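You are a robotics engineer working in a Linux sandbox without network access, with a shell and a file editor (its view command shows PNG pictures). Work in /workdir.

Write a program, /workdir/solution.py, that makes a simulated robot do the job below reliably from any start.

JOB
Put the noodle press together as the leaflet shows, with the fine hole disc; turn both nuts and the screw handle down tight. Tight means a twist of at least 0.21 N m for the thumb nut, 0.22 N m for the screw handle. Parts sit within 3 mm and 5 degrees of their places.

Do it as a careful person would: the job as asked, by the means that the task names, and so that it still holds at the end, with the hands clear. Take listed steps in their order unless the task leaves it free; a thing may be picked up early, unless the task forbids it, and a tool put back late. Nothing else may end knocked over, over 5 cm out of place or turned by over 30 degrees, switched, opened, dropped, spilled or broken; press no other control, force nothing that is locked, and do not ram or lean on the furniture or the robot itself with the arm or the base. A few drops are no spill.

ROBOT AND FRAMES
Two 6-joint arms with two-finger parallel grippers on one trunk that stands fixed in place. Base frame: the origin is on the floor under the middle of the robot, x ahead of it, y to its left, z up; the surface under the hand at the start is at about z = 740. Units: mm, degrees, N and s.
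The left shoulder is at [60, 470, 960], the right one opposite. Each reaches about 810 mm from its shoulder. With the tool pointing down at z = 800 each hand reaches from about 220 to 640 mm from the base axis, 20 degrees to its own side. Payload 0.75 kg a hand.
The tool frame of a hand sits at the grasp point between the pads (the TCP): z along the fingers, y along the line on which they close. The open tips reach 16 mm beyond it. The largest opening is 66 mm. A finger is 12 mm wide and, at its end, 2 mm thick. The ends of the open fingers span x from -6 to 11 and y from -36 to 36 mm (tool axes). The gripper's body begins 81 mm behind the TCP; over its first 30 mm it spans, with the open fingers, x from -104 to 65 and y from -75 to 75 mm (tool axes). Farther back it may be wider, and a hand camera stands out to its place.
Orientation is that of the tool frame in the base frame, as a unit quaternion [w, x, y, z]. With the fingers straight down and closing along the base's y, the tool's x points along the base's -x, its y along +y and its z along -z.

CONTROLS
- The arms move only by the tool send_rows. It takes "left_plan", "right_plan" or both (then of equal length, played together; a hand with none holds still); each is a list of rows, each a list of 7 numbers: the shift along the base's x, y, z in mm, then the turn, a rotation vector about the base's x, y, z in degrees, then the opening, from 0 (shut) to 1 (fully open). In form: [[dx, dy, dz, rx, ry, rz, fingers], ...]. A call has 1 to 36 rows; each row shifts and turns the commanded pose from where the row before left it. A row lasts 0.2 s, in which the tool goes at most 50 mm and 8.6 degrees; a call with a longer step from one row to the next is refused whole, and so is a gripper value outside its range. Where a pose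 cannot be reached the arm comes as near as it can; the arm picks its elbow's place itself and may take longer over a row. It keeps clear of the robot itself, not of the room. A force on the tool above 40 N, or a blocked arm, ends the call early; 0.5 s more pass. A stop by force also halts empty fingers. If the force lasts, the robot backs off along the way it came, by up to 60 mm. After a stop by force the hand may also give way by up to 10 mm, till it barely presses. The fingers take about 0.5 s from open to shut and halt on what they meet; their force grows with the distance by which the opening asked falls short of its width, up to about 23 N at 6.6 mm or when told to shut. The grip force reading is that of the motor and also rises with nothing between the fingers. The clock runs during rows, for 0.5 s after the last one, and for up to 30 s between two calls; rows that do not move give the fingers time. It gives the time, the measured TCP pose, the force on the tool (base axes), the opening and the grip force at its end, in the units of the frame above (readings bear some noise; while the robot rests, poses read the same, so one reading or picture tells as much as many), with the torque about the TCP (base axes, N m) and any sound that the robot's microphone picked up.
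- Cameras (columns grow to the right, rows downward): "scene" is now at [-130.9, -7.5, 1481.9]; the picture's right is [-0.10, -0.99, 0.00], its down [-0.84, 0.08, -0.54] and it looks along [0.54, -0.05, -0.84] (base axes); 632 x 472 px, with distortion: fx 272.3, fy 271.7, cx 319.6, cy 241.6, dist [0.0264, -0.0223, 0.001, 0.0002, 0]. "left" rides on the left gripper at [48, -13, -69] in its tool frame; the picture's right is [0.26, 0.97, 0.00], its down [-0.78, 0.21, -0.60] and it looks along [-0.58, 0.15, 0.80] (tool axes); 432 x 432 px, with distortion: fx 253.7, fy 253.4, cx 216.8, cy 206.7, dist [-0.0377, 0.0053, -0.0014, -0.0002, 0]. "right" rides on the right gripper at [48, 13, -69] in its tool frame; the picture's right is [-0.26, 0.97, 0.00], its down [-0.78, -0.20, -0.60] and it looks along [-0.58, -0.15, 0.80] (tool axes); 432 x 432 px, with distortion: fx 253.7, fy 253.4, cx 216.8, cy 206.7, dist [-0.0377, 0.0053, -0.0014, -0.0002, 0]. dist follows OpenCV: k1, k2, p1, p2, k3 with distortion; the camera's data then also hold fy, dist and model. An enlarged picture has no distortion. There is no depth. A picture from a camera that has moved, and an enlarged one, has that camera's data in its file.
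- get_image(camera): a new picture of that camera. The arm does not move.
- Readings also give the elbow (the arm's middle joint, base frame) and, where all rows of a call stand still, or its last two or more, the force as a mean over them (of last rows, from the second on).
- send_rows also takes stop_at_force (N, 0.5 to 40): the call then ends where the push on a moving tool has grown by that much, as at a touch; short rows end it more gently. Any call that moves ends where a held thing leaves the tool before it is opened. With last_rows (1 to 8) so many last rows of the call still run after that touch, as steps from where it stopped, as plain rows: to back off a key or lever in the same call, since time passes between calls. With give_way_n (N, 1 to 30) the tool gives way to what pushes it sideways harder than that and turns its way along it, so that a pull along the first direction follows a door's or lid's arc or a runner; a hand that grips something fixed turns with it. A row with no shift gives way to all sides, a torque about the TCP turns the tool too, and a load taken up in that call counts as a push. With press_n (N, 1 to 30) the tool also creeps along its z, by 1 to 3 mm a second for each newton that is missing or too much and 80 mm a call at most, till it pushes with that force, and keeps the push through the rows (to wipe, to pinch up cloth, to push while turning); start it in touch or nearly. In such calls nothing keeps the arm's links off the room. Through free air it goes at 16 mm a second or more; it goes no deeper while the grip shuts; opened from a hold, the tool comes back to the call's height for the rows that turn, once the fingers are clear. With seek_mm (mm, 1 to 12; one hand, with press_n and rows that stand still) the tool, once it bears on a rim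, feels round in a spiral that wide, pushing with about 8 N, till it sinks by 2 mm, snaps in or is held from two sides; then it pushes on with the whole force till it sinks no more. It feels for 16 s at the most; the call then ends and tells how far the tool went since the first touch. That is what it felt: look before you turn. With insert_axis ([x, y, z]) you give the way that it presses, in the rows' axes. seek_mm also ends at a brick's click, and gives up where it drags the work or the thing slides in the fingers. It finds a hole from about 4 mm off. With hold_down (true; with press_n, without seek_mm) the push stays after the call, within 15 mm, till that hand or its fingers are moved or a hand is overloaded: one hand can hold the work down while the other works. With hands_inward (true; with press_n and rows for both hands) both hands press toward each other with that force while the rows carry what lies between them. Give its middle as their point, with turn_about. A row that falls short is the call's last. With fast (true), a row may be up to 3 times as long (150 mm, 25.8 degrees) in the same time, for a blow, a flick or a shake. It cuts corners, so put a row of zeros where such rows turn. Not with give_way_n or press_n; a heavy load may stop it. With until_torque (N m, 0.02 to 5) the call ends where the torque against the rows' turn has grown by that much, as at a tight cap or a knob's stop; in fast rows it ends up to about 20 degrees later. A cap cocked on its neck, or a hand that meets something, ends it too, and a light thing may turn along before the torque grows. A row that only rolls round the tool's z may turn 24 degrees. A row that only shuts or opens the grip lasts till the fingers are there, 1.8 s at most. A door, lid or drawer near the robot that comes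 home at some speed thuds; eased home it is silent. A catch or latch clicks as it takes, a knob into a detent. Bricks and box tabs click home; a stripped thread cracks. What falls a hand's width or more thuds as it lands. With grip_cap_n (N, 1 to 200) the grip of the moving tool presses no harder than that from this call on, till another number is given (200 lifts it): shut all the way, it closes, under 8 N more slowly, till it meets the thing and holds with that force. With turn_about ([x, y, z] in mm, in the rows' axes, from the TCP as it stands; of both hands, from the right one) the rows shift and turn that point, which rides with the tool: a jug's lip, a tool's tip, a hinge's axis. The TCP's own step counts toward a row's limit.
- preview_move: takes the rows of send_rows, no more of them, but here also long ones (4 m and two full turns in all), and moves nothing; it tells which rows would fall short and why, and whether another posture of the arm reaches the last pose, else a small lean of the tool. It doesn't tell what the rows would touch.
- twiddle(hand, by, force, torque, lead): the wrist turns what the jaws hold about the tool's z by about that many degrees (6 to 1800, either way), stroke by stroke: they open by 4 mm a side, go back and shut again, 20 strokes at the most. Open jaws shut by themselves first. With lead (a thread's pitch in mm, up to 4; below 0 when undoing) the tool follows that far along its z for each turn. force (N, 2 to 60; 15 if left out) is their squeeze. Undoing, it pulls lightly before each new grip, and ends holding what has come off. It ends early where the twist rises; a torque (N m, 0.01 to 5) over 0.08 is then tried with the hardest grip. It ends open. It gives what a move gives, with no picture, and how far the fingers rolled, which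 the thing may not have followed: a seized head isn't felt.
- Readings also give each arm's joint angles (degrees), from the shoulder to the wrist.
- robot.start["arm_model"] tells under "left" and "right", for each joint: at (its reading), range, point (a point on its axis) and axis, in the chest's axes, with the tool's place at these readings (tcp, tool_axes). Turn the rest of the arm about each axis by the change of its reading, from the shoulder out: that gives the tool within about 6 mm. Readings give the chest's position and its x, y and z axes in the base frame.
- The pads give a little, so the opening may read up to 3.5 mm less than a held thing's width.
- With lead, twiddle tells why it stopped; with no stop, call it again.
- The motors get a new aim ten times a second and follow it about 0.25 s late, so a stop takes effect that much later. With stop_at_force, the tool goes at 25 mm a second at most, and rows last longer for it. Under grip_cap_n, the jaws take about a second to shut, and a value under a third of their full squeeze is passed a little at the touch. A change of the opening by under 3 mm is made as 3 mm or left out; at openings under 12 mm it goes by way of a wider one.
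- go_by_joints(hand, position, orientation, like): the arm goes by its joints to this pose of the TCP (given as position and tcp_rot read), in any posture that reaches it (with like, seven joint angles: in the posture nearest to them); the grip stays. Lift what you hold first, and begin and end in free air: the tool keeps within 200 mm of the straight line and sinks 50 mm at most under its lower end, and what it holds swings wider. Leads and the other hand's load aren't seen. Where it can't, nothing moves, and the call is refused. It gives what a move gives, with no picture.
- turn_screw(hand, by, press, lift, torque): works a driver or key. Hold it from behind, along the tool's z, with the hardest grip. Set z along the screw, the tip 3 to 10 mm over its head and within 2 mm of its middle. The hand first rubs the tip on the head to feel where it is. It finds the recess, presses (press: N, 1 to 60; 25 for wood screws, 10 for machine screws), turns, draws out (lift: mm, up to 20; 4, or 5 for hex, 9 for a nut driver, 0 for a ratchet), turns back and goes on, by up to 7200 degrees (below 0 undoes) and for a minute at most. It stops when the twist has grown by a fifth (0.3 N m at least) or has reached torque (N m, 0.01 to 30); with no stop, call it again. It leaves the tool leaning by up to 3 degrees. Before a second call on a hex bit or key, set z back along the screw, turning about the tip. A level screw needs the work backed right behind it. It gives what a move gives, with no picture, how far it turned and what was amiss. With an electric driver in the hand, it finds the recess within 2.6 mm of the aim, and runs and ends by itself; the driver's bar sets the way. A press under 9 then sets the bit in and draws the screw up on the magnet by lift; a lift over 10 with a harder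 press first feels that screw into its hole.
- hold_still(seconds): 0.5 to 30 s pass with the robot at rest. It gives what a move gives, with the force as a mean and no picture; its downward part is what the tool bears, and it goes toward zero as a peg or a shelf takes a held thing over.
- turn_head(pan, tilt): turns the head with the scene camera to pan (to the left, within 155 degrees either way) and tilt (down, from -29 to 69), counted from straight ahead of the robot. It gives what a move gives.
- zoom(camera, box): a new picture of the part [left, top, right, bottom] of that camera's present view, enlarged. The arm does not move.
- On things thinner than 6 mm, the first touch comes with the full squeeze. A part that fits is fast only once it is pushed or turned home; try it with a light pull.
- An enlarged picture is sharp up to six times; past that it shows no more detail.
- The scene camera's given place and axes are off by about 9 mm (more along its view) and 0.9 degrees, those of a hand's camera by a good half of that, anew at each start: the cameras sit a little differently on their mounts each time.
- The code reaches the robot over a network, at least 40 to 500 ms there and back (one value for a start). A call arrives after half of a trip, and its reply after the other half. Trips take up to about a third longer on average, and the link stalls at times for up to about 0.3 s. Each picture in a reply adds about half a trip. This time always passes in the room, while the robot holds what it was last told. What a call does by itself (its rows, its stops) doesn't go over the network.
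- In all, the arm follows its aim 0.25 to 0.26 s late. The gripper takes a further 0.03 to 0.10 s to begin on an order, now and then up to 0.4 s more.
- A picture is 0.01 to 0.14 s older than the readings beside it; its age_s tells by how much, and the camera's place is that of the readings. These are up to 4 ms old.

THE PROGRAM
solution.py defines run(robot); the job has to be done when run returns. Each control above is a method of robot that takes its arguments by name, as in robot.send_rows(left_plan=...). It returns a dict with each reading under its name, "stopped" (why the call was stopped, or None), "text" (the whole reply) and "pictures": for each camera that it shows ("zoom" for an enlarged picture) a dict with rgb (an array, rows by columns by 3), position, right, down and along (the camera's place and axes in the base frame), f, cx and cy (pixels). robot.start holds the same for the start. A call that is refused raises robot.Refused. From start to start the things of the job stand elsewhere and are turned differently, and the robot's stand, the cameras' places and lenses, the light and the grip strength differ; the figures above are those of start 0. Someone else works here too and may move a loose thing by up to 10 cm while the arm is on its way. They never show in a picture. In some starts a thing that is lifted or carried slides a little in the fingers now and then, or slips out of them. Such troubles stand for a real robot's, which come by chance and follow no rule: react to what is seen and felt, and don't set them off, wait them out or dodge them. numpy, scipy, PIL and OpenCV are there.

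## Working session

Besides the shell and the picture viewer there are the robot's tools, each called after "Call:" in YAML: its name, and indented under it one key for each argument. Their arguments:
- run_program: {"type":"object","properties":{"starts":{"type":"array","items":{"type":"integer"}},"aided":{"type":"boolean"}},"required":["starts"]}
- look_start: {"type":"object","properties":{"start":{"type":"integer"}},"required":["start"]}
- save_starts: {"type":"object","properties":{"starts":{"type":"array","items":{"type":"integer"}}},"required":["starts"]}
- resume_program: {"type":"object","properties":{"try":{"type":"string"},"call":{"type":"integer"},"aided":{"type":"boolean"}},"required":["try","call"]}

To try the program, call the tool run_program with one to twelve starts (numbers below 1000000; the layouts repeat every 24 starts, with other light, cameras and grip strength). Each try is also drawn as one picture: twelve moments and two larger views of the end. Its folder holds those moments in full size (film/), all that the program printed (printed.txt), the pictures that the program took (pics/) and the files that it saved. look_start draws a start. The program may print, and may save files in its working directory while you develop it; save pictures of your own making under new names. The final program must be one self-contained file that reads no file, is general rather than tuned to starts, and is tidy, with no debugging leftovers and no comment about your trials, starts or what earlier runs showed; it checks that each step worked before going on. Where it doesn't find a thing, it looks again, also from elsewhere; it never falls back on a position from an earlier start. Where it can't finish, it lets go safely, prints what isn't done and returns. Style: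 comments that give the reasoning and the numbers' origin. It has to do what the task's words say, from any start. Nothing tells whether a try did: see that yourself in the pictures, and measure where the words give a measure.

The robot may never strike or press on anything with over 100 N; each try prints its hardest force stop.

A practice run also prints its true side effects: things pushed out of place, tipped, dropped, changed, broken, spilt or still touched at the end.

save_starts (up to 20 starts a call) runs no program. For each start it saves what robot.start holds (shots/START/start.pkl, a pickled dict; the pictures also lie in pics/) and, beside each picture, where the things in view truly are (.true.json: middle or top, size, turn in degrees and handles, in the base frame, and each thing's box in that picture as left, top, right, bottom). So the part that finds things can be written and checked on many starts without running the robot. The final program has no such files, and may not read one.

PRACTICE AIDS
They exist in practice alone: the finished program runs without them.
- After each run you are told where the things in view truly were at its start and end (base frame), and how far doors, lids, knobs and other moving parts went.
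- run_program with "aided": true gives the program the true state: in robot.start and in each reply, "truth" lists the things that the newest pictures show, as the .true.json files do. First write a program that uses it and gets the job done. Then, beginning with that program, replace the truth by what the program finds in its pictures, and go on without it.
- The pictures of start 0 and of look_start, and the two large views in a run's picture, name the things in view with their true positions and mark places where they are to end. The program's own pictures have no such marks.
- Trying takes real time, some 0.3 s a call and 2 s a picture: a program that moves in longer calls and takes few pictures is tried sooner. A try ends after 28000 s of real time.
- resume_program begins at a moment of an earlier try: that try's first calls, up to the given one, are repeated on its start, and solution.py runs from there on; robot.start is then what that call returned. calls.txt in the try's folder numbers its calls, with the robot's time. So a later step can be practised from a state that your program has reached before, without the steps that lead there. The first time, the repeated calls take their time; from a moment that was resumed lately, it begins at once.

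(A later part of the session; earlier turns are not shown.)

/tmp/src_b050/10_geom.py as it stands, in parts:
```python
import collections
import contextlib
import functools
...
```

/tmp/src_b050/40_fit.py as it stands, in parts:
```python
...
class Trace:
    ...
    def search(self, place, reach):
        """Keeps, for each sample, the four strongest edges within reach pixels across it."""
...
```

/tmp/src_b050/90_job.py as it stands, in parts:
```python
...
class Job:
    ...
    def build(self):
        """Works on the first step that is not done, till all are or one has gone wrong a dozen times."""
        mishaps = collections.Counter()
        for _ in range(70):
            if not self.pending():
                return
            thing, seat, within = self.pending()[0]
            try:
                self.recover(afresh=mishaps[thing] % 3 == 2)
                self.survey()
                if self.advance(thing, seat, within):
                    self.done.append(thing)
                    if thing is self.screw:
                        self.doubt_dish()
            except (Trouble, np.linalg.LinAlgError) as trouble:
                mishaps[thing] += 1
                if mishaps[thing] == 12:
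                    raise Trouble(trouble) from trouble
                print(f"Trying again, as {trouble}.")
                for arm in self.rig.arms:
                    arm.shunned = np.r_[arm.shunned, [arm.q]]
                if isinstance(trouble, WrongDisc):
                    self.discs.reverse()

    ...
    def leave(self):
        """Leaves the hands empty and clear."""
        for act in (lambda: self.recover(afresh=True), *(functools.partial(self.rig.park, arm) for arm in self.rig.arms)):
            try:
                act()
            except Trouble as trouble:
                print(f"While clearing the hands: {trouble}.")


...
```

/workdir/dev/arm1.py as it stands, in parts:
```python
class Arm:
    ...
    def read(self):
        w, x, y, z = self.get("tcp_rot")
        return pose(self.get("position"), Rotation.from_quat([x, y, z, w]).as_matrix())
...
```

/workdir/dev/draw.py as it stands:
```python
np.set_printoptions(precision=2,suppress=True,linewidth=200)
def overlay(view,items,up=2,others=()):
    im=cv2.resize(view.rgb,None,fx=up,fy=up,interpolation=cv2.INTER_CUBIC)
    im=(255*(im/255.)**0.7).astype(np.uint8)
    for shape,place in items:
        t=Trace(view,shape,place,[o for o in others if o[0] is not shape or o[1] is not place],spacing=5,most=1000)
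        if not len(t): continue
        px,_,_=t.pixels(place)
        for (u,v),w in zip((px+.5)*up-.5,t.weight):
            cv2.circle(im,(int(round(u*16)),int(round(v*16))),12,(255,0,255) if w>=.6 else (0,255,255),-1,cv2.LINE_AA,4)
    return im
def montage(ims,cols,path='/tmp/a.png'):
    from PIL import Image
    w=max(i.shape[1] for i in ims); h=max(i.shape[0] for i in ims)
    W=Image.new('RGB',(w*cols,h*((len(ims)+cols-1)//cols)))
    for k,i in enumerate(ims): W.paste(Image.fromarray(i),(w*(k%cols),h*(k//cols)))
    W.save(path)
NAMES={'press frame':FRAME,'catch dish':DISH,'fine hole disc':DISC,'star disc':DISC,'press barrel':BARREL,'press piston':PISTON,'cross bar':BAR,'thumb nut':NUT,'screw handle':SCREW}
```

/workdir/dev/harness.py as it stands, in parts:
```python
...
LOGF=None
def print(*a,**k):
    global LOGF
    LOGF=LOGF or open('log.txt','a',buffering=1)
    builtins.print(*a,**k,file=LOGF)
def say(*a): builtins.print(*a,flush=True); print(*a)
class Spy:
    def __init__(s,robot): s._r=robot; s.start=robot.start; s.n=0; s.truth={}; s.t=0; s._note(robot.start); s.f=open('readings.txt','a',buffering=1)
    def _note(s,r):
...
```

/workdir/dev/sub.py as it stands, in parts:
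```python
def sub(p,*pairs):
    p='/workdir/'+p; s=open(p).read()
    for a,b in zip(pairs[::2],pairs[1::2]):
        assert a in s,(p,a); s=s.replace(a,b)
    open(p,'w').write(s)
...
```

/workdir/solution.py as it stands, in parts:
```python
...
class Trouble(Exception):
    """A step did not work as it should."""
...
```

```bash
cd /workdir; cat src/40_fit.py src/50_kin.py src/55_belief.py
```

```text
# ---------------------------------------------------------------- fitting shapes to pictures

def camera_pose(picture):
    axes = np.array([picture["right"], picture["down"], picture["along"]], float).T
    return pose(picture["position"], Rotation.from_matrix(axes).as_matrix())


class View:
    """One picture and the camera that took it."""

    def __init__(self, picture, camera):
        self.rgb = np.ascontiguousarray(picture["rgb"])
        self.f, self.cx, self.cy = picture["f"], picture["cx"], picture["cy"]
        self.camera, self.place = camera, camera.place
        self.height, self.width = self.rgb.shape[:2]
        # The root lifts the contrast in the dark green parts to that of the bright ones.
        self.tone = cv2.GaussianBlur(np.sqrt(self.rgb.astype(np.float32) + 6), (0, 0), 0.7)
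        self._maps = {}

    @property
    def eye(self):
        return self.place[:3, 3]

    def local(self, points):
        return (np.asarray(points, float) - self.eye) @ self.place[:3, :3]

    def project(self, points):
        local = self.local(points)
        return local[..., :2] / np.maximum(local[..., 2:], 1.0) * self.f + (self.cx, self.cy)

    def rates(self, points, about):
        """How the points' pixels change with a shift, and with a turn about the given point (n x 2 x 6)."""
        local = self.local(points)
        flat = np.concatenate([np.tile(np.eye(2), (len(local), 1, 1)), -(local[:, :2] / local[:, 2:])[..., None]], 2)
        shift = flat @ self.place[:3, :3].T * (self.f / local[:, 2])[:, None, None]
        return np.concatenate([shift, np.radians(np.cross((points - about)[:, None], shift))], 2)

    def scale(self, point):
        """Pixels to a millimetre at that point."""
        return self.f / max(self.local(point)[2], 1.0)

    def inside(self, pixel, margin=3):
        return ((pixel > margin) & (pixel < (self.width - 1 - margin, self.height - 1 - margin))).all(-1)

    def sample(self, pixel, image=None):
        pixel = np.asarray(pixel, np.float32)
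        flat = pixel.reshape(len(pixel), -1, 2)
        out = cv2.remap(self.tone if image is None else image, flat, None, cv2.INTER_LINEAR,
                        borderMode=cv2.BORDER_REPLICATE)
        return out.reshape(*pixel.shape[:-1], -1)

    def edge_maps(self, shrink):
        """Edge strength (0 to 255) for eight directions, in a picture shrunk by that factor."""
        if shrink not in self._maps:
            xx = xy = yy = 0
            for channel in range(3):
                small = cv2.resize(self.tone[..., channel], None, fx=1 / shrink, fy=1 / shrink,
                                   interpolation=cv2.INTER_AREA)
                gx, gy = (cv2.Sobel(small, cv2.CV_32F, *d, ksize=3, scale=1 / 8) for d in ((1, 0), (0, 1)))
                xx, xy, yy = xx + gx * gx, xy + gx * gy, yy + gy * gy
            strength, angle = np.sqrt(xx + yy), np.arctan2(2 * xy, xx - yy)
            del small, gx, gy, xx, xy, yy
            # What stands out from its surroundings counts: soft shadows and busy print do not.
            strength /= strength + 0.12 + cv2.GaussianBlur(strength, (0, 0), 3)
            maps = self._maps[shrink] = np.empty((8, *angle.shape), np.uint8)
            for k in range(8):
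                sharp = strength * np.clip(np.cos(angle - np.float32(k * np.pi / 4)), 0, 1) ** 2
                maps[k] = cv2.GaussianBlur(cv2.dilate(sharp, np.ones((3, 3))) + sharp, (0, 0), 0.6) * 127.5
        return self._maps[shrink]

    def edge_window(self, shrink, low, high):
        """The part of the edge maps between these corners, scaled to 1, with faint edges beyond the picture."""
        maps = self.edge_maps(shrink)
        (left, top), (right, bottom) = np.clip([low, high], 0, maps.shape[:0:-1])
        border = (0, 0), (top - low[1], high[1] - bottom), (left - low[0], high[0] - right)
        return np.pad(maps[:, top:bottom, left:right] / np.float32(255), border, constant_values=0.12)


def hidden(points, eye, blockers):
    """Which points lie behind any of the blockers, each a shape and its pose."""
    out = np.zeros(len(points), bool)
    rays = unit(points - eye)
    for shape, place in blockers:
        centre = apply(place, shape.middle) - eye
        near = ~out & (np.linalg.norm(np.cross(rays, centre), axis=1) < shape.size / 2 + 30)
        if near.any():
            back = inv(place)
            out[near] = shape.hides(apply(back, points[near]), apply(back, eye))
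    return out


class Trace:
    """The samples of a shape that one view shows at a pose."""

    def __init__(self, view, shape, place, blockers=(), spacing=4.0, most=500, whole=False):
        self.view, self.shape = view, shape
        eye = apply(inv(place), view.eye)
        points, weight, out = shape.edges(eye)
        world = apply(place, points)
        which = np.flatnonzero((weight > 0) & (view.local(world)[:, 2] > 20)
                               & (whole | view.inside(view.project(world))))
        stride = max(1.0, spacing / (shape.step * view.scale(apply(place, shape.middle))), len(which) / most / 1.5)
        which = which[np.arange(0, len(which) - 0.5, stride).astype(int)]
        lifted = points[which] + 0.35 * out[which]
        seen = ~shape.hides(lifted, eye)
        seen[seen] = ~hidden(apply(place, lifted[seen]), view.eye, blockers)
        self.which, self.weight = which[seen], weight[which[seen]]
        self.points = points[self.which]

    def __len__(self):
        return len(self.which)

    def pixels(self, place):
        """Pixel, unit normal and pixels a millimetre along the edge, for each sample."""
        pixel = self.view.project(apply(place, self.points))
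        along = self.view.project(apply(place, self.points + 0.1 * self.shape.tangent[self.which])) - pixel
        return pixel, unit(along)[:, ::-1] * (1, -1), np.linalg.norm(along, axis=1) * 10

    def directions(self, place):
        """Which of the eight edge maps each sample belongs to."""
        normal = self.pixels(place)[1]
        return np.round(np.arctan2(normal[:, 1], normal[:, 0]) * 8 / np.pi).astype(int) % 8

    def search(self, place, reach):
        """Keeps, for each sample, the four strongest edges within reach pixels across it."""
        self.start, self.normal, density = self.pixels(place)
        across = np.arange(-reach - 2, reach + 2.1, 0.5)
        length = np.maximum(3.0, self.shape.smear[self.which] * density)
        along = self.normal[:, ::-1] * (1, -1) * length[:, None]
        spots = (self.start[:, None, None] + across[None, :, None, None] * self.normal[:, None, None]
                 + np.linspace(-0.4, 0.4, 5)[None, None, :, None] * along[:, None, None])
        profile = self.view.sample(spots).mean(2)
        slope = np.linalg.norm(profile[:, 3:] - profile[:, :-3], axis=2) / 1.5
        left, mid, right = slope[:, :-2], slope[:, 1:-1], slope[:, 2:]
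        peak = np.where((mid > left) & (mid >= right), mid, 0)
        best = np.argsort(-peak, axis=1)[:, :4]
        left, mid, right, peak = (np.take_along_axis(v, best, 1) for v in (left, mid, right, peak))
        self.offset = across[best + 1] + 0.75 + 0.25 * (left - right) / np.minimum(left - 2 * mid + right, -1e-6)
        # A slope of 0.15 a pixel is about twice the grain; the floor under a peak takes soft shading out.
        peak = np.maximum(peak - np.quantile(slope, 0.3, axis=1)[:, None], 0)
        self.strength = peak ** 2 / (peak ** 2 + 0.15 ** 2) * (0.35 + 0.65 * peak / (peak.max(1, keepdims=True) + 1e-6))

    def misfit(self, place, spread):
        """Distance to the likeliest edge, its weight, and how the distance changes with the pose."""
        world = apply(place, self.points)
        moved = ((self.view.project(world) - self.start) * self.normal).sum(1)
        distance = self.offset - moved[:, None]
        likely = self.strength / (1 + (distance / spread) ** 2) ** 2
        best = likely.argmax(1)[:, None]
        distance, likely = (np.take_along_axis(v, best, 1)[:, 0] for v in (distance, likely))
        return distance, likely, (self.normal[:, None] @ self.view.rates(world, place[:3, 3]))[:, 0]


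class Fit:
    """A fitted pose and its covariance. score is the share of the expected edges that were found, count
    their number, and surprise the squared distance from where it was expected, in standard deviations."""

    def __init__(self, place, spread, score=0.0, count=0, surprise=0.0):
        self.place, self.spread, self.score, self.count, self.surprise = place, spread, score, count, surprise

    @property
    def merit(self):
        return self.score * self.count / (self.count + 8) - 0.003 * self.surprise


def refine(view, shape, place, prior, spread, blockers, reach):
    """Moves a shape from place till its edges lie on the picture's, held to prior by the covariance spread."""
    stiffness = np.linalg.inv(spread)
    for reach in [r for r in (14, 9, 5, 3) if r <= reach] + [2, 2]:
        trace = Trace(view, shape, place, blockers)
        if len(trace) < 6:
            return Fit(prior, spread)
        trace.search(place, reach)
        for width in np.geomspace(0.8 * reach, max(0.8, reach / 3), 4):
            distance, likely, rates = trace.misfit(place, width)
            # Neighbouring samples share their errors, so each counts as good to two pixels only.
            weight = trace.weight * likely / max(2.0, width) ** 2
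            info = stiffness + rates.T @ (rates * weight[:, None])
            place = nudged(place, np.linalg.solve(info, stiffness @ gap(place, prior) + rates.T @ (weight * distance)))
    away = gap(prior, place)
    score = np.average(np.minimum(1, 2 * likely), weights=trace.weight)
    return Fit(place, np.linalg.inv(info), score, len(trace), away @ stiffness @ away)


def slide(view, shape, place, blockers, reach):
    """Slides the shape's edges over the picture by up to reach pixels; gives the best scores and shifts."""
    shrink = int(np.clip(round(shape.size * view.scale(apply(place, shape.middle)) / 130), 1, 3))
    trace = Trace(view, shape, place, blockers, spacing=3 * shrink, most=160)
    if len(trace) < 6:
        return []
    span = int(min(reach, view.width / 2) / shrink) + 1
    spots = ((trace.pixels(place)[0] + 0.5) / shrink).astype(int)
    maps = view.edge_window(shrink, spots.min(0) - span, spots.max(0) + span + 1)
    total = np.zeros((2 * span + 1,) * 2, np.float32)
    for (u, v), direction, weight in zip(spots - spots.min(0), trace.directions(place), trace.weight / trace.weight.sum()):
        total += weight * maps[direction, v:v + 2 * span + 1, u:u + 2 * span + 1]
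    peaks = sorted(np.argwhere(total == cv2.dilate(total, np.ones((5, 5)))), key=lambda p: -total[p[0], p[1]])
    return [(total[v, u], (np.array([u, v]) - span) * shrink) for v, u in peaks[:4]]


def locate(view, shape, prior, spread, blockers):
    """The best fit of a shape that is expected at prior, with that covariance."""
    trace = Trace(view, shape, prior, blockers)
    if len(trace) < 6:
        return Fit(prior, spread)
    rates = view.rates(apply(prior, trace.points), prior[:3, 3])
    mean, root = rates.mean(0), np.linalg.cholesky(spread)
    scatter = mean @ spread @ mean.T + np.eye(2)
    gain = spread @ mean.T @ np.linalg.inv(scatter)
    # Sliding covers the shift in the picture; the greatest change of the outline beyond that needs its own starts.
    _, bends, ways = np.linalg.svd((rates - mean).reshape(-1, 6) @ root / np.sqrt(len(rates)), full_matrices=False)
    starts = []
    for times in (0, -1.6, 1.6) if bends[0] > 3 else (0,):
        place = nudged(prior, times * root @ ways[0])
        for score, shift in slide(view, shape, place, blockers, 4 * np.sqrt(np.trace(scatter)) + 2):
            unlikely = shift @ np.linalg.solve(scatter, shift) + times ** 2
            starts.append((score - 0.002 * unlikely, nudged(place, gain @ shift)))
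    starts.sort(key=lambda start: -start[0])
    fits = [refine(view, shape, place, prior, spread, blockers, 5 + 2 * bends[0])
            for place in [prior] + [place for _, place in starts[:3]]]
    return max(fits, key=lambda fit: fit.merit)


# ---------------------------------------------------------------- kinematics

class Linkage:
    """Closed-form kinematics of one arm. The left arm mirrors the right; its three roll angles are negated."""

    def __init__(self, start, hand):
        model = start["arm_model"][hand]
        points = np.array(model["point"], float)
        self.mirror = np.array([1, 1, 1, 1, 1, 1] if hand == "right" else [-1, 1, 1, -1, 1, -1], float)
        self.shoulder = points[1] + start["chest position"]
        upper = points[3] - points[1]
        self.upper, self.fore = norm(upper), norm(points[5] - points[3])
        self.tool = norm(model["tcp"] - points[5])
        self.crank = np.degrees(np.arctan2(norm(upper[:2]), upper[2])) - model["at"][1]
        self.limits = np.delete(np.array(model["range"], float), 2, 0)

    def chain(self, q):
        """Elbow, wrist and tool pose."""
        waist = rot((0, 0, q[0]))
        elbow = self.shoulder + waist @ rot((0, q[1] + self.crank, 0)) @ UP * self.upper
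        turn = waist @ rot((0, q[1] + q[2], 0))
        wrist = elbow + turn[:, 2] * self.fore
        turn = turn @ rot((0, 0, q[3])) @ rot((0, q[4], 0)) @ rot((0, 0, q[5]))
        return elbow, wrist, pose(wrist + turn[:, 2] * self.tool, turn)

    def forward(self, q):
        return self.chain(q)[2]

    def inverse(self, tool, near=None):
        """The elbow-up joint angles, with the wrist bent forward; None where the arm is too short."""
        x, y, z = tool[:3, 3] - tool[:3, 2] * self.tool - self.shoulder
        out, span = np.hypot(x, y), np.sqrt(x * x + y * y + z * z)
        bend = (span ** 2 - self.upper ** 2 - self.fore ** 2) / (2 * self.upper * self.fore)
        if abs(bend) > 1:
            return None
        bend = np.arccos(bend)
        lean = np.arctan2(out, z) - np.arctan2(self.fore * np.sin(bend), self.upper + self.fore * np.cos(bend))
        q = np.degrees([np.arctan2(y, x), lean, bend, 0, 0, 0]) + (0, -self.crank, self.crank, 0, 0, 0)
        rest = (rot((0, 0, q[0])) @ rot((0, q[1] + q[2], 0))).T @ tool[:3, :3]
        q[3:] = np.degrees([np.arctan2(rest[1, 2], rest[0, 2]), np.arccos(np.clip(rest[2, 2], -1, 1)),
                            np.arctan2(rest[2, 1], -rest[2, 0])])
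        if near is not None:
            q[5] = near[5] + wrap(q[5] - near[5])
        return q


# ---------------------------------------------------------------- what is believed, and how surely

class Belief:
    """One Kalman filter over the poses of all things, the cameras' mounts and the arms' errors.

    The readings are some degrees off, so only pictures tie a hand to a part. Every fit of a shape in a picture
    measures the pose between a camera and a thing, and corrects all that has a share in that pose.
    """

    def __init__(self):
        self.nodes, self.spread = [], np.zeros((0, 0))

    def add(self, node, size):
        self.nodes.append(node)
        self.spread = np.pad(self.spread, (0, size))
        return slice(len(self.spread) - size, len(self.spread))

    def rates(self, node, point):
        """How a node's pose, taken about that point, changes with the whole state."""
        out = np.zeros((6, len(self.spread)))
        while node is not None:
            out[:, node.slots] = lever(point - node.place[:3, 3]) @ node.rates()
            node = node.parent
        return out

    def between(self, node, other):
        """The same for the pose of one node as seen from another, and the covariance of that pose."""
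        point = node.place[:3, 3]
        rates = self.rates(node, point) - self.rates(other, point)
        return rates, rates @ self.spread @ rates.T

    def expect(self, node, camera):
        """As between, plus what a fit errs by of itself: 0.1 % of the distance, and 0.3 % along the sight line."""
        rates, spread = self.between(node, camera)
        sight = node.place[:3, 3] - camera.place[:3, 3]
        spread += np.diag(np.square([0.001 * norm(sight)] * 3 + [0.05] * 3))
        spread[:3, :3] += np.outer(sight, sight) * 0.003 ** 2
        return rates, spread

    def take(self, node, camera, fit):
        rates, spread = self.expect(node, camera)
        gain = self.spread @ rates.T @ np.linalg.inv(spread)
        change = gain @ gap(node.place, fit.place)
        self.spread -= gain @ (spread - fit.spread) @ gain.T
        self.spread = (self.spread + self.spread.T) / 2
        for each in self.nodes:
            each.correct(change[each.slots])


class Node:
    """A pose that is being estimated, relative to its parent (None for the room)."""

    def __init__(self, belief, parent, place, sigma):
        self.belief, self.slots = belief, belief.add(self, len(sigma))
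        self.put(parent, place, sigma)

    @property
    def place(self):
        return self.local if self.parent is None else self.parent.place @ self.local

    def rates(self):
        return np.eye(6) if self.parent is None else both_turned(self.parent.place)

    def correct(self, by):
        self.local = nudged(self.local, by)

    def put(self, parent, place, sigma, about=None):
        """Starts afresh at this pose in the room, from now on going with that parent."""
        self.parent, self.local = parent, place if parent is None else inv(parent.place) @ place
        self.belief.spread[self.slots] = self.belief.spread[:, self.slots] = 0
        self.loosen(sigma, about)

    def loosen(self, sigma, about=None):
        """Allows for a move of that size, along and round the axes of about (by default upright, at the node)."""
        about = pose(self.place[:3, 3]) if about is None else about
        rates = self.rates().T @ lever(self.place[:3, 3] - about[:3, 3]) @ both_turned(about)
        self.belief.spread[self.slots, self.slots] += rates @ np.diag(np.square(sigma)) @ rates.T


def flat(shift, turn=0.0):
    """The spread of something that stands on a level top."""
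    return [shift, shift, 0.1, 0.1, 0.1, turn]


class Thing(Node):
    """raised is the height of what it was laid out on; refuted lists places where a near look did not find it."""

    def __init__(self, belief, kind, name=None, raised=0.0):
        self.kind, self.shape, self.name = kind, kind.shape, name or kind.name
        self.raised, self.refuted, self.moved = raised, [], False
        super().__init__(belief, None, pose(), np.zeros(6))

    @property
    def root(self):
        """The lowest thing of the stack that this one belongs to."""
        return self.parent.root if isinstance(self.parent, Thing) else self

    @property
    def stack(self):
        """Itself and all that it bears."""
        return [self] + [thing for node in self.belief.nodes if isinstance(node, Thing) and node.parent is self
                         for thing in node.stack]

    @property
    def upside_down(self):
        """Whether it lies on its top, or is held from below."""
        return self.local[2, 2] * (1 if isinstance(self.parent, Arm) else -1) > 0.4

    @property
    def toppled(self):
        """Whether it has fallen on its side."""
        return bool(self.kind.fallen) and self.parent is None and abs(self.local[2, 2]) < 0.4

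    @property
    def outline(self):
        return apply(self.place, self.kind.balls[:, :3])

    @property
    def middle(self):
        return apply(self.place, self.shape.middle)


class Camera(Node):
    def __init__(self, rig, name, arm, sigma):
        self.rig, self.name, self.arm = rig, name, arm
        picture = rig.last["pictures"][name]
        self.told, self.count = camera_pose(picture), 1
        if arm:
            self.told = inv(arm.read) @ self.told
        super().__init__(rig.belief, arm, arm.place @ self.told if arm else self.told, sigma)
        self.whole = View(picture, self)
        self.size = np.array([self.whole.width, self.whole.height], float)

    def sees(self, points, tool=None):
        """The points' pixels, and which of them are in the picture (with the tool there, if given)."""
        self.whole.place = self.place if tool is None else tool @ self.local
        pixel = self.whole.project(points)
        return pixel, self.whole.inside(pixel, 6) & (self.whole.local(points)[:, 2] > 30)

    def enlarge(self, low, high):
        picture = self.rig.ask("zoom", camera=self.name, box=[float(v) for v in (*low, *high)])["pictures"]["zoom"]
        if self.arm:
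            # The arm creeps, and the picture tells the reading of its own moment, more finely than a call does.
            # The mount that ties the two is the mean over all pictures.
            self.count += 1
            self.told = nudged(self.told, gap(self.told, inv(self.arm.called) @ camera_pose(picture)) / self.count)
            self.arm.note(camera_pose(picture) @ inv(self.told))
        return picture

    def shoot(self, points=None, margin=0.0):
        """A picture, enlarged (which also undistorts it) to show the points with so many mm round them."""
        middle = half = self.size / 2
        if points is not None:
            pixel, shown = self.sees(points)
            if shown.any():
                scale = self.whole.scale(points[shown].mean(0))
                border = margin * scale + 5
                low, high = (pixel.min(0) - border).clip(0, self.size), (pixel.max(0) + border).clip(0, self.size)
                # It is sharp up to six times; and the shapes are not true enough for over 4.5 pixels a millimetre.
                half = half * min(max(((high - low) / self.size).max(), 1 / 6, scale / 4.5), 1)
                middle = ((low + high) / 2).clip(half, self.size - half)
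        return View(self.enlarge(middle - half, middle + half), self)

    def panorama(self, points, times=4.5):
        """One large picture of the points, blended from overlapping enlargements."""
        pixel = self.sees(points)[0]
        low, high = pixel.min(0).clip(0, self.size), pixel.max(0).clip(0, self.size)
        tile = self.size / times
        f, centre = self.whole.f * times, ((self.whole.cx, self.whole.cy) - low) * times
        size = tuple(int(v) for v in (high - low) * times)
        ramps = [np.minimum(np.arange(n), np.arange(n)[::-1]).clip(0, 40) for n in self.size[::-1]]
        feather = np.outer(*ramps).astype(np.float32)[..., None]
        total = np.zeros((*size[::-1], 4), np.float32)
        for corner in itertools.product(*(np.linspace(a, b - t, int((b - a - t) / (0.85 * t)) + 2)
                                          for a, b, t in zip(low, high, tile))):
            picture = self.enlarge(corner, corner + tile)
            scale = f / picture["f"]
            move = np.c_[np.eye(2) * scale, centre - scale * np.array([picture["cx"], picture["cy"]])]
            left, top = move[:, 2].clip(0).astype(int)
            part = total[top:top + len(feather) + 20, left:left + len(feather[0]) + 20]
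            move[:, 2] -= left, top
            part += cv2.warpAffine(np.dstack([picture["rgb"] * feather, feather]), move, part.shape[1::-1])
        total[..., :3] /= np.maximum(total[..., 3:], 1e-3)
        return View(dict(rgb=total[..., :3].astype(np.uint8), f=f, cx=centre[0], cy=centre[1]), self)
```

```bash
cd /workdir; cat > /tmp/st3.py <<'E'
import glob,re
n=0
for f in sorted(glob.glob('runs/0[345]*_start*/log.txt')):
    L=open(f).read().split('\n'); n+=1
    for i,l in enumerate(L):
        if 'TROUBLE' in l and ('slipped' in l or 'no longer' in l or 'slid' in l or 'not as it should' in l):
            ctx=[x for x in L[max(0,i-14):i] if re.search('FORGET|BRING|PICK|LAY|PULL',x)]
            name=None
            fg=[x for x in L[max(0,i-3):i] if 'FORGET' in x]
            after=''
            if fg:
                name=re.search(r'FORGET (.*?) \[',fg[-1]).group(1)
                for x in L[i:i+80]:
                    if re.search('sees %s +ok'%name,x): after=x[x.find('err'):]; break
            end=[x for x in L if 'END' in x]
            print(f[5:-8],l[l.find('TROUBLE')+8:][:28],'|',(fg[-1][fg[-1].find('FORGET')+7:] if fg else ctx[-1:]),'|',after,'|',end[-1][end[-1].find('pending'):][:30] if end else None)
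print(n)
E
python3 /tmp/st3.py
```

```text
034_start1 a thing slipped out of the f | [] |  | pending ['bar', 'first nut', '
034_start11 a thing slipped out of the f | disc [411.7 366.7 840. ] | err [4.  1.2 0.5] tilt 0.0/0 | pending []
034_start11 the barrel is not as it shou | ['[270 t=380] BRING barrel'] |  | pending []
034_start2 a thing slipped out of the f | [] |  | pending ['dish', 'disc', 'barr
034_start5 a thing slipped out of the f | bar [522.2 290.1 931.6] | err [1.7 7.8 4.1] tilt 0.0/170 | pending ['screw']
034_start5 a thing slipped out of the f | screw [528.1 299.8 916.1] | err [-7.9  0.2  7.6] tilt 4.4/1 | pending ['screw']
038_start33 a thing slipped out of the f | bar [ 536.9 -237.3  774.8] | err [-0.7 -4.5  6.1] tilt 0.0/0 | pending []
038_start33 a thing slipped out of the f | first nut [314.5   0.6 800.1] | err [ 16.7 255.7   7.8] tilt 0.0/90 | pending []
038_start4 the dish has slid in the fin | ['[150 t=231] BRING dish'] |  | pending []
038_start4 a thing slipped out of the f | dish [323.5 -94.1 765.2] | err [1.2 1.5 0.5] tilt 0.0/0 | pending []
038_start5 a thing slipped out of the f | dish [493.3 453.3 764.7] | err [-4.8  0.8  0.5] tilt 0.0/0 | pending ['second nut', 'screw'
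038_start8 a thing slipped out of the f | dish [411.   98.  763.4] | err [-0.6 -0.5  0.5] tilt 0.0/0 | pending []
038_start8 a thing slipped out of the f | disc [304.5 292.6 775.1] | err [  -5.3 -103.3    0.5] tilt 0.1/0 | pending []
038_start8 a thing slipped out of the f | disc [347.5 191.4 828.5] | err [-36.4 -35.4  12.5] tilt 0.1/0 | pending []
040_start9 a thing slipped out of the f | bar [ 529.3 -455.6  767.3] | err [-0.2 -0.5  6.1] tilt 0.0/0 | pending ['dish', 'disc', 'barr
041_start0 a thing slipped out of the f | bar [547.  155.1 843.1] | err [ 0.5  1.1 -6.3] tilt 179.6/180 | pending ['dish', 'disc', 'barr
042_start27 a thing slipped out of the f | second nut [319.4  67.  893.8] | err [-3.3 -1.6 -2. ] tilt 179.0/180 | pending []
042_start5 the dish has slid in the fin | ['[1029 t=1546] BRING dish'] |  | pending []
042_start5 the dish has slid in the fin | ['[1085 t=1612] BRING dish'] |  | pending []
042_start5 the dish is no longer in the | dish [363.2 556.1 817.1] | err [ 97.5 -48.   55.6] tilt 21.3/10 | pending []
042_start50 a thing slipped out of the f | disc [409.1 331.4 780.6] | err [ 0.6 -0.6  0.5] tilt 0.0/0 | pending ['bar', 'first nut', '
042_start50 a thing slipped out of the f | bar [415.5 -47.2 996.3] | err [ -43.1  -41.7 -196.1] tilt 179.7/0 | pending ['bar', 'first nut', '
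042_start54 a thing slipped out of the f | dish [487.3 135.7 766.4] | err [-1.6  2.7  0.5] tilt 0.0/0 | pending []
042_start54 a thing slipped out of the f | dish [ 461.1 -266.7  770.3] | err [2.3 2.8 0.5] tilt 0.0/0 | pending []
042_start54 a thing slipped out of the f | dish [ 483.  -292.6  779.7] | err [2.5 2.9 0.5] tilt 0.0/0 | pending []
043_start101 a thing slipped out of the f | screw [433.4 136.6 836.3] | err [-1.8  2.4 -0.4] tilt 93.0/93 | pending []
043_start79 a thing slipped out of the f | dish [517.2 146.9 789.3] | err [-9.7  2.5  0.5] tilt 0.0/0 | pending []
044_start101 a thing slipped out of the f | piston [467.1 122.1 765. ] | err [-0.6  2.5 -5.5] tilt 0.0/0 | pending []
044_start120 the dish has slid in the fin | ['[209 t=351] BRING dish'] |  | pending ['piston', 'bar', 'fir
044_start120 a thing slipped out of the f | dish [ 314.6 -560.5  926.3] | err [ 4.9 -0.7  0.1] tilt 0.0/0 | pending ['piston', 'bar', 'fir
044_start121 a thing slipped out of the f | first nut [344.9   0.6 765.3] | err [-1.4  2.6  1.9] tilt 0.0/0 | pending []
045_start120 a thing slipped out of the f | disc [305.6 223.  827.1] | err [-24.3 -75.3   5.5] tilt 0.0/15 | pending []
045_start125 a thing slipped out of the f | piston [481.4 144.  825.7] | err [-1.7  2.1 -5.5] tilt 0.0/0 | pending []
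045_start147 the dish has slid in the fin | ['[184 t=339] BRING dish'] |  | pending ['piston', 'bar', 'fir
045_start147 a thing slipped out of the f | piston [355.1  61.5 837.9] | err [-2.2  3.5  1. ] tilt 102.0/103 | pending ['piston', 'bar', 'fir
045_start148 a thing slipped out of the f | piston [358.7 -84.8 823.5] | err [ 6.8 -2.6 -5.9] tilt 102.0/86 | pending ['piston', 'bar', 'fir
046_start149 a thing slipped out of the f | piston [487.7  99.3 806.1] | err [323.2 411.8   0.9] tilt 102.2/103 | pending ['dish', 'disc', 'barr
046_start152 a thing slipped out of the f | barrel [457.9 191.  811.8] | err [-0.6  0.1  1.4] tilt 89.5/90 | pending ['dish', 'disc', 'barr
047_start144 a thing slipped out of the f | piston [ 357.1 -283.9  798.8] | err [ 2.   0.2 -5.5] tilt 0.0/0 | pending []
047_start169 a thing slipped out of the f | piston [357.4   3.7 885.4] | err [0.4 4.7 1.1] tilt 102.5/103 | pending []
047_start169 a thing slipped out of the f | second nut [315.3 -37.9 765.9] | err [-3.6  0.9  1.9] tilt 0.0/0 | pending []
047_start173 a thing slipped out of the f | piston [467.5 118.  767.9] | err [-0.6  1.7 -5.5] tilt 0.0/0 | pending []
047_start173 a thing slipped out of the f | bar [ 537.1 -107.8  766.8] | err [0.4 1.1 6.1] tilt 0.0/0 | pending []
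047_start179 a thing slipped out of the f | dish [424.4 328.3 819.5] | err [11.3 -0.4 -9.9] tilt 0.0/13 | pending ['dish', 'disc', 'barr
050_start171 a thing slipped out of the f | ['[77 t=146]  PULL 11 [ 4.8 97.1  0.   0.   0.   1.4] cost 3.2'] |  | pending []
113
```

```bash
cd /workdir; cat > /tmp/e.py <<'E'
exec(open('dev/sub.py').read())
sub('src/10_geom.py','import collections\n','''"""Puts the noodle press together in the leaflet's order: dish, fine hole disc, barrel, piston, cross bar,
two thumb nuts, screw handle.

Seeing: the edges of a model of each part are fitted to enlarged pictures. One Kalman filter holds the poses of
the parts, the mounts of the cameras and the errors of the arms' readings, so each picture also calibrates the robot.

Planning: hand, grip and turn are chosen for each part by reach and clearance. A part that no hand gets to its seat
in one go is laid down in between, and the frame is pulled nearer if no wrist gets upright over its studs.

Doing: each part is lined up by a picture that shows it together with its seat, lowered softly and looked at again.
The nuts and the screw are turned down stroke by stroke till the twist shows that they are tight. After a mishap
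the table is looked over anew, and the first step that is not done is taken up again.

Units are mm, degrees, N and N m.
"""
import collections
''')
sub('src/90_job.py','''            except (Trouble, np.linalg.LinAlgError) as trouble:
                mishaps[thing] += 1
                if mishaps[thing] == 12:
                    raise Trouble(trouble) from trouble
''','''            except Exception as trouble:  # a fit that fails numerically is no worse than a step that fails
                mishaps[thing] += 1
                if mishaps[thing] == 12:
                    raise
''','''            except Trouble as trouble:
                print(f"While clearing''','''            except Exception as trouble:
                print(f"While clearing''','''    except Trouble as trouble:
        print(f"Giving up''','''    except Exception as trouble:  # whatever it is, the hands still have to let go safely
        print(f"Giving up''')
sub('dev/harness.py','''    builtins.print(*a,**k,file=LOGF)
''','''    builtins.print(*a,**k,file=LOGF)
    import sys
    if sys.exc_info()[0] and not issubclass(sys.exc_info()[0],Trouble) and str(a[0])[:6] in('Trying','Giving','While '): builtins.print('EXC',traceback.format_exc()[-900:],flush=True)
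''')
E
python3 /tmp/e.py; tools/build.sh; python3 tools/names.py; awk 'length>130' solution.py | wc -l; awk 'length>125' solution.py | wc -l; grep -n "#" solution.py | grep -i -E "start [0-9]|trial|tried|earlier|run[s ]|test|debug|was seen|turned out|showed" ; grep -n "open(\|print(" solution.py
```

```text
2991 lines
unused local count in _add
unused local low in hand_balls
unused local r in hand_balls
unused local along in eased
unused local back in settle
unused local view in look
unused local loose in hauls
unused local lane in hauls
unused local move in layout_after
unused local there in pinch
unused local pads in look_at_load
unused local blockers in look_at_load
unused local height in set_down
0
4
719:    # Sliding covers the shift in the picture; the greatest change of the outline beyond that needs its own starts.
2946:                print(f"Trying again, as {trouble}.")
2979:                print(f"While clearing the hands: {trouble}.")
2988:        print(f"Giving up, as {trouble}.")
2991:    print("Not done: " + ", ".join(undone) if undone else "The press is put together, and the nuts and the screw are tight.")
```

```bash
cd /workdir; cp -r src /tmp/src_b051; cp solution.py /tmp/solution_051.py; df -h /workdir | tail -1; du -sh runs
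```

```text
/dev/vda        252G   29G   53G  36% /
28G	runs
```

Call:
run_program:
  starts: [12,13,14,15,16,17,18,19,20,21]

```text
start 12: the program ran to its end; ended at 1584 s after 801 calls; force stops 0; side effects: none; picture: runs/051_start12/film.png
truly, at the start (base frame, mm): press frame middle [453.0, 97.0, 850.0], turned 68.0 degrees; catch dish middle [537.0, 448.0, 748.0], turned 103.0 degrees; fine hole disc middle [300.0, 390.0, 753.0], turned -90.0 degrees; press barrel middle [432.0, 333.0, 770.0], turned 52.0 degrees; press piston middle [348.0, -78.0, 777.0], turned -28.0 degrees; cross bar middle [541.0, -156.0, 751.0], turned 172.0 degrees; thumb nut middle [304.0, 84.0, 748.0], turned 117.0 degrees; thumb nut middle [294.0, 141.0, 748.0], turned 4.0 degrees; screw handle middle [444.0, -280.0, 752.0], turned -94.0 degrees; star disc middle [300.0, 290.0, 753.0], turned -90.0 degrees; noodle press leaflet middle [693.0, 140.0, 873.0], turned -96.0 degrees
truly, at the end (base frame, mm): press frame middle [427.0, 184.0, 850.0], turned 95.0 degrees; catch dish middle [427.0, 184.0, 762.0], turned 38.0 degrees; fine hole disc middle [427.0, 184.0, 816.0], turned -119.0 degrees; press barrel middle [427.0, 183.0, 848.0], turned -143.0 degrees; press piston middle [427.0, 183.0, 855.0], turned -20.0 degrees; cross bar middle [426.0, 183.0, 941.0], turned 95.0 degrees; thumb nut middle [433.0, 109.0, 952.0], turned -177.0 degrees; thumb nut middle [420.0, 259.0, 952.0], turned -50.0 degrees; screw handle middle [426.0, 183.0, 945.0], turned 63.0 degrees; star disc middle [300.0, 290.0, 753.0], turned -90.0 degrees
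The press is put together, and the nuts and the screw are tight.

start 13: the program ran to its end; ended at 1562 s after 1019 calls; force stops 0; side effects: none; picture: runs/051_start13/film.png
truly, at the start (base frame, mm): press frame middle [517.0, -67.0, 850.0], turned 89.0 degrees; catch dish middle [519.0, 201.0, 748.0], turned 65.0 degrees; fine hole disc middle [408.0, 244.0, 753.0], turned -90.0 degrees; press barrel middle [403.0, 8.0, 770.0], turned -17.0 degrees; press piston middle [512.0, -295.0, 777.0], turned -8.0 degrees; cross bar middle [542.0, -445.0, 751.0], turned -2.0 degrees; thumb nut middle [617.0, -250.0, 748.0], turned -109.0 degrees; thumb nut middle [355.0, -272.0, 748.0], turned -76.0 degrees; screw handle middle [355.0, -365.0, 752.0], turned 155.0 degrees; star disc middle [400.0, 140.0, 753.0], turned -90.0 degrees
truly, at the end (base frame, mm): press frame middle [413.0, -188.0, 850.0], turned 46.0 degrees; catch dish middle [414.0, -189.0, 762.0], turned 101.0 degrees; fine hole disc middle [414.0, -189.0, 816.0], turned 23.0 degrees; press barrel middle [414.0, -188.0, 848.0], turned -59.0 degrees; press piston middle [415.0, -188.0, 855.0], turned -9.0 degrees; cross bar middle [414.0, -188.0, 941.0], turned 46.0 degrees; thumb nut middle [361.0, -242.0, 952.0], turned -102.0 degrees; thumb nut middle [465.0, -134.0, 952.0], turned 160.0 degrees; screw handle middle [414.0, -188.0, 945.0], turned 136.0 degrees
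Trying again, as the barrel is not where it was.
The press is put together, and the nuts and the screw are tight.

start 14: the program ran to its end; ended at 1695 s after 1001 calls; force stops 0; side effects: none; picture: runs/051_start14/film.png
truly, at the start (base frame, mm): press frame middle [379.0, -97.0, 850.0], turned 103.0 degrees; catch dish middle [384.0, 360.0, 748.0], turned 68.0 degrees; fine hole disc middle [304.0, 248.0, 753.0], turned -97.0 degrees; press barrel middle [520.0, 19.0, 770.0], turned -100.0 degrees; press piston middle [521.0, -148.0, 777.0], turned 33.0 degrees; cross bar middle [434.0, -249.0, 751.0], turned 176.0 degrees; thumb nut middle [487.0, -395.0, 748.0], turned -64.0 degrees; thumb nut middle [246.0, -98.0, 748.0], turned 120.0 degrees; screw handle middle [335.0, -341.0, 752.0], turned -152.0 degrees; star disc middle [300.0, 140.0, 753.0], turned -90.0 degrees; noodle press leaflet middle [687.0, -62.0, 873.0], turned -87.0 degrees
truly, at the end (base frame, mm): press frame middle [321.0, -179.0, 850.0], turned 72.0 degrees; catch dish middle [322.0, -179.0, 762.0], turned -103.0 degrees; fine hole disc middle [322.0, -178.0, 816.0], turned 92.0 degrees; press barrel middle [322.0, -178.0, 848.0], turned -173.0 degrees; press piston middle [322.0, -177.0, 855.0], turned 63.0 degrees; cross bar middle [322.0, -178.0, 941.0], turned -107.0 degrees; thumb nut middle [299.0, -250.0, 952.0], turned -37.0 degrees; thumb nut middle [344.0, -107.0, 952.0], turned -144.0 degrees; screw handle middle [322.0, -178.0, 945.0], turned -110.0 degrees
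Trying again, as the piston is not where it was.
Trying again, as the piston is not where it was.
The press is put together, and the nuts and the screw are tight.

start 15: the program ran to its end; ended at 1753 s after 903 calls; force stops 1, the hardest at 50 N; side effects: none; picture: runs/051_start15/film.png
truly, at the start (base frame, mm): press frame middle [474.0, -214.0, 850.0], turned -159.0 degrees; catch dish middle [460.0, 263.0, 748.0], turned 24.0 degrees; fine hole disc middle [345.0, 183.0, 753.0], turned -86.0 degrees; press barrel middle [407.0, -5.0, 770.0], turned 163.0 degrees; press piston middle [312.0, -154.0, 777.0], turned 47.0 degrees; cross bar middle [503.0, -405.0, 751.0], turned 165.0 degrees; thumb nut middle [306.0, -240.0, 748.0], turned -75.0 degrees; thumb nut middle [353.0, -395.0, 748.0], turned -154.0 degrees; screw handle middle [444.0, -509.0, 752.0], turned -79.0 degrees; star disc middle [350.0, 90.0, 753.0], turned -90.0 degrees
truly, at the end (base frame, mm): press frame middle [455.0, -232.0, 850.0], turned -150.0 degrees; catch dish middle [456.0, -232.0, 762.0], turned 121.0 degrees; fine hole disc middle [455.0, -232.0, 816.0], turned -45.0 degrees; press barrel middle [456.0, -232.0, 848.0], turned 111.0 degrees; press piston middle [457.0, -233.0, 855.0], turned 8.0 degrees; cross bar middle [456.0, -232.0, 941.0], turned -150.0 degrees; thumb nut middle [390.0, -269.0, 952.0], turned -82.0 degrees; thumb nut middle [520.0, -195.0, 952.0], turned -117.0 degrees; screw handle middle [456.0, -232.0, 945.0], turned 178.0 degrees
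Trying again, as the dish is not where it was.
Trying again, as the fingers missed the dish.
Trying again, as the right hand met something.
The press is put together, and the nuts and the screw are tight.

start 16: the program ran to its end; ended at 1456 s after 882 calls; force stops 0; side effects: none; picture: runs/051_start16/film.png
truly, at the start (base frame, mm): press frame middle [573.0, 31.0, 850.0], turned 67.0 degrees; catch dish middle [509.0, 305.0, 748.0], turned -28.0 degrees; fine hole disc middle [400.0, 290.0, 753.0], turned -90.0 degrees; press barrel middle [417.0, 18.0, 770.0], turned -22.0 degrees; press piston middle [452.0, -379.0, 777.0], turned -112.0 degrees; cross bar middle [739.0, -329.0, 751.0], turned -67.0 degrees; thumb nut middle [484.0, -156.0, 748.0], turned -31.0 degrees; thumb nut middle [521.0, -251.0, 748.0], turned -86.0 degrees; screw handle middle [379.0, -157.0, 752.0], turned 3.0 degrees; star disc middle [400.0, 190.0, 753.0], turned -90.0 degrees
truly, at the end (base frame, mm): press frame middle [407.0, -177.0, 850.0], turned 57.0 degrees; catch dish middle [407.0, -177.0, 762.0], turned 21.0 degrees; fine hole disc middle [408.0, -177.0, 816.0], turned 151.0 degrees; press barrel middle [408.0, -177.0, 848.0], turned -48.0 degrees; press piston middle [407.0, -178.0, 855.0], turned -15.0 degrees; cross bar middle [406.0, -177.0, 941.0], turned -123.0 degrees; thumb nut middle [448.0, -114.0, 952.0], turned -116.0 degrees; thumb nut middle [366.0, -239.0, 952.0], turned -139.0 degrees; screw handle middle [406.0, -177.0, 945.0], turned -91.0 degrees
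The press is put together, and the nuts and the screw are tight.

start 17: the program ran to its end; ended at 1237 s after 846 calls; force stops 0; side effects: none; picture: runs/051_start17/film.png
truly, at the start (base frame, mm): press frame middle [447.0, 191.0, 850.0], turned 178.0 degrees; catch dish middle [405.0, 400.0, 748.0], turned -88.0 degrees; fine hole disc middle [303.0, 434.0, 753.0], turned -93.0 degrees; press barrel middle [515.0, 344.0, 770.0], turned -77.0 degrees; press piston middle [304.0, 268.0, 777.0], turned -166.0 degrees; cross bar middle [451.0, -168.0, 751.0], turned -15.0 degrees; thumb nut middle [570.0, 73.0, 748.0], turned 16.0 degrees; thumb nut middle [415.0, 9.0, 748.0], turned 9.0 degrees; screw handle middle [337.0, -306.0, 752.0], turned -108.0 degrees; star disc middle [300.0, 340.0, 753.0], turned -90.0 degrees
truly, at the end (base frame, mm): press frame middle [447.0, 192.0, 850.0], turned 179.0 degrees; catch dish middle [448.0, 191.0, 762.0], turned -1.0 degrees; fine hole disc middle [448.0, 192.0, 816.0], turned -125.0 degrees; press barrel middle [447.0, 192.0, 848.0], turned -35.0 degrees; press piston middle [446.0, 191.0, 855.0], turned 153.0 degrees; cross bar middle [447.0, 191.0, 941.0], turned -1.0 degrees; thumb nut middle [522.0, 190.0, 952.0], turned 118.0 degrees; thumb nut middle [372.0, 193.0, 952.0], turned -151.0 degrees; screw handle middle [447.0, 191.0, 945.0], turned 66.0 degrees; star disc middle [300.0, 340.0, 753.0], turned -90.0 degrees
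Trying again, as the bar is not where it was.
Trying again, as a thing slipped out of the fingers.
The press is put together, and the nuts and the screw are tight.

start 18: the program ran to its end; ended at 1667 s after 1105 calls; force stops 0; side effects: none; picture: runs/051_start18/film.png
truly, at the start (base frame, mm): press frame middle [467.0, 19.0, 850.0], turned -85.0 degrees; catch dish middle [322.0, 87.0, 748.0], turned -6.0 degrees; fine hole disc middle [341.0, 299.0, 753.0], turned -95.0 degrees; press barrel middle [604.0, 22.0, 770.0], turned 41.0 degrees; press piston middle [438.0, -366.0, 777.0], turned -82.0 degrees; cross bar middle [545.0, -341.0, 751.0], turned 98.0 degrees; thumb nut middle [320.0, -44.0, 748.0], turned 22.0 degrees; thumb nut middle [627.0, -261.0, 748.0], turned -177.0 degrees; screw handle middle [464.0, -172.0, 752.0], turned 68.0 degrees; star disc middle [350.0, 190.0, 753.0], turned -90.0 degrees; noodle press leaflet middle [783.0, 30.0, 873.0], turned -86.0 degrees
truly, at the end (base frame, mm): press frame middle [375.0, -136.0, 850.0], turned -124.0 degrees; catch dish middle [377.0, -135.0, 762.0], turned 65.0 degrees; fine hole disc middle [376.0, -136.0, 816.0], turned 91.0 degrees; press barrel middle [375.0, -135.0, 848.0], turned 52.0 degrees; press piston middle [374.0, -135.0, 855.0], turned -49.0 degrees; cross bar middle [374.0, -136.0, 941.0], turned 56.0 degrees; thumb nut middle [417.0, -73.0, 952.0], turned -118.0 degrees; thumb nut middle [333.0, -198.0, 952.0], turned 123.0 degrees; screw handle middle [374.0, -136.0, 945.0], turned 144.0 degrees
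Trying again, as the screw is not where it was.
Trying again, as the piston does not sit right.
Trying again, as neither hand gets the piston to its place.
Trying again, as neither hand gets the piston to its place.
Trying again, as neither hand gets the piston to its place.
Trying again, as neither hand gets the piston to its place.
The press is put together, and the nuts and the screw are tight.

start 19: the program ran to its end; ended at 2187 s after 1110 calls; force stops 0; side effects: none; picture: runs/051_start19/film.png
truly, at the start (base frame, mm): press frame middle [511.0, -20.0, 850.0], turned -102.0 degrees; catch dish middle [524.0, 340.0, 748.0], turned 78.0 degrees; fine hole disc middle [350.0, 347.0, 753.0], turned -92.0 degrees; press barrel middle [512.0, 198.0, 770.0], turned -14.0 degrees; press piston middle [317.0, -353.0, 777.0], turned -80.0 degrees; cross bar middle [440.0, -405.0, 751.0], turned -124.0 degrees; thumb nut middle [425.0, 191.0, 748.0], turned -134.0 degrees; thumb nut middle [385.0, 1.0, 748.0], turned 82.0 degrees; screw handle middle [431.0, -245.0, 752.0], turned -10.0 degrees; star disc middle [350.0, 240.0, 753.0], turned -90.0 degrees
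truly, at the end (base frame, mm): press frame middle [367.0, -120.0, 850.0], turned -156.0 degrees; catch dish middle [367.0, -119.0, 762.0], turned 81.0 degrees; fine hole disc middle [367.0, -119.0, 816.0], turned 125.0 degrees; press barrel middle [367.0, -119.0, 848.0], turned -125.0 degrees; press piston middle [367.0, -118.0, 855.0], turned 23.0 degrees; cross bar middle [367.0, -118.0, 941.0], turned -156.0 degrees; thumb nut middle [435.0, -89.0, 952.0], turned -152.0 degrees; thumb nut middle [298.0, -150.0, 952.0], turned -18.0 degrees; screw handle middle [367.0, -118.0, 945.0], turned -28.0 degrees; star disc middle [350.0, 240.0, 753.0], turned -90.0 degrees
Trying again, as the piston does not sit right.
Trying again, as the frame is not where it was.
The press is put together, and the nuts and the screw are tight.

start 20: the program ran to its end; ended at 2121 s after 1126 calls; force stops 0; side effects: none; picture: runs/051_start20/film.png
truly, at the start (base frame, mm): press frame middle [539.0, 12.0, 850.0], turned 99.0 degrees; catch dish middle [596.0, 212.0, 748.0], turned 163.0 degrees; fine hole disc middle [403.0, 233.0, 753.0], turned -80.0 degrees; press barrel middle [421.0, 400.0, 770.0], turned -77.0 degrees; press piston middle [549.0, -180.0, 777.0], turned 16.0 degrees; cross bar middle [615.0, -465.0, 751.0], turned 89.0 degrees; thumb nut middle [381.0, -77.0, 748.0], turned -39.0 degrees; thumb nut middle [352.0, -346.0, 748.0], turned 135.0 degrees; screw handle middle [455.0, -366.0, 752.0], turned 21.0 degrees; star disc middle [400.0, 140.0, 753.0], turned -90.0 degrees
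truly, at the end (base frame, mm): press frame middle [423.0, -194.0, 850.0], turned 55.0 degrees; catch dish middle [423.0, -195.0, 762.0], turned 180.0 degrees; fine hole disc middle [422.0, -195.0, 816.0], turned -127.0 degrees; press barrel middle [423.0, -195.0, 848.0], turned -131.0 degrees; press piston middle [423.0, -196.0, 855.0], turned 15.0 degrees; cross bar middle [423.0, -195.0, 941.0], turned 54.0 degrees; thumb nut middle [466.0, -133.0, 952.0], turned 60.0 degrees; thumb nut middle [379.0, -256.0, 952.0], turned 164.0 degrees; screw handle middle [423.0, -195.0, 945.0], turned 143.0 degrees
Trying again, as the bar is not where it was.
Trying again, as the fingers missed the first nut on its thread.
Trying again, as the fingers missed the first nut on its thread.
Trying again, as the fingers missed the first nut on its thread.
Trying again, as the fingers missed the first nut on its thread.
The press is put together, and the nuts and the screw are tight.

start 21: the program ran to its end; ended at 1601 s after 1000 calls; force stops 0; side effects: none; picture: runs/051_start21/film.png
truly, at the start (base frame, mm): press frame middle [489.0, 169.0, 850.0], turned 1.0 degrees; catch dish middle [639.0, 502.0, 748.0], turned -18.0 degrees; fine hole disc middle [350.0, 390.0, 753.0], turned -90.0 degrees; press barrel middle [314.0, 112.0, 770.0], turned -43.0 degrees; press piston middle [426.0, -51.0, 777.0], turned -113.0 degrees; cross bar middle [540.0, -257.0, 751.0], turned 173.0 degrees; thumb nut middle [543.0, -145.0, 748.0], turned -146.0 degrees; thumb nut middle [429.0, 51.0, 748.0], turned -44.0 degrees; screw handle middle [624.0, -126.0, 752.0], turned 2.0 degrees; star disc middle [350.0, 290.0, 753.0], turned -90.0 degrees
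truly, at the end (base frame, mm): press frame middle [431.0, 180.0, 850.0], turned -4.0 degrees; catch dish middle [430.0, 178.0, 762.0], turned -32.0 degrees; fine hole disc middle [431.0, 180.0, 816.0], turned -127.0 degrees; press barrel middle [430.0, 179.0, 848.0], turned 55.0 degrees; press piston middle [430.0, 180.0, 855.0], turned -116.0 degrees; cross bar middle [430.0, 180.0, 941.0], turned -4.0 degrees; thumb nut middle [356.0, 186.0, 952.0], turned -161.0 degrees; thumb nut middle [506.0, 175.0, 952.0], turned -18.0 degrees; screw handle middle [430.0, 180.0, 945.0], turned 40.0 degrees; star disc middle [350.0, 290.0, 753.0], turned -90.0 degrees
Trying again, as the piston is not where it was.
The press is put together, and the nuts and the screw are tight.
```

```bash
cd /workdir; cmp solution.py /tmp/solution_051.py && echo same; ls runs/051_start18; ls runs/051_start18/pics | wc -l; ls runs/051_start18/pics | tail -5; ls runs/051_start18/film; tail -5 runs/051_start18/calls.txt; grep -n -i "stop\|force" runs/051_start15/calls.txt runs/051_start15/printed.txt | head
```

```text
same
calls.txt
film
film.png
pics
printed.txt
solution.py
1002
992_zoom.png
997_zoom.json
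997_zoom.png
998_zoom.json
998_zoom.png
00_0s.png
01_51s.png
02_147s.png
03_209s.png
04_305s.png
05_430s.png
06_542s.png
07_751s.png
08_1035s.png
09_1277s.png
10_1499s.png
11_1667s.png
1101 1658.7 s send_rows
1102 1659.7 s send_rows
1103 1659.7 s zoom
1104 1659.9 s zoom
1105 1667.2 s send_rows
```

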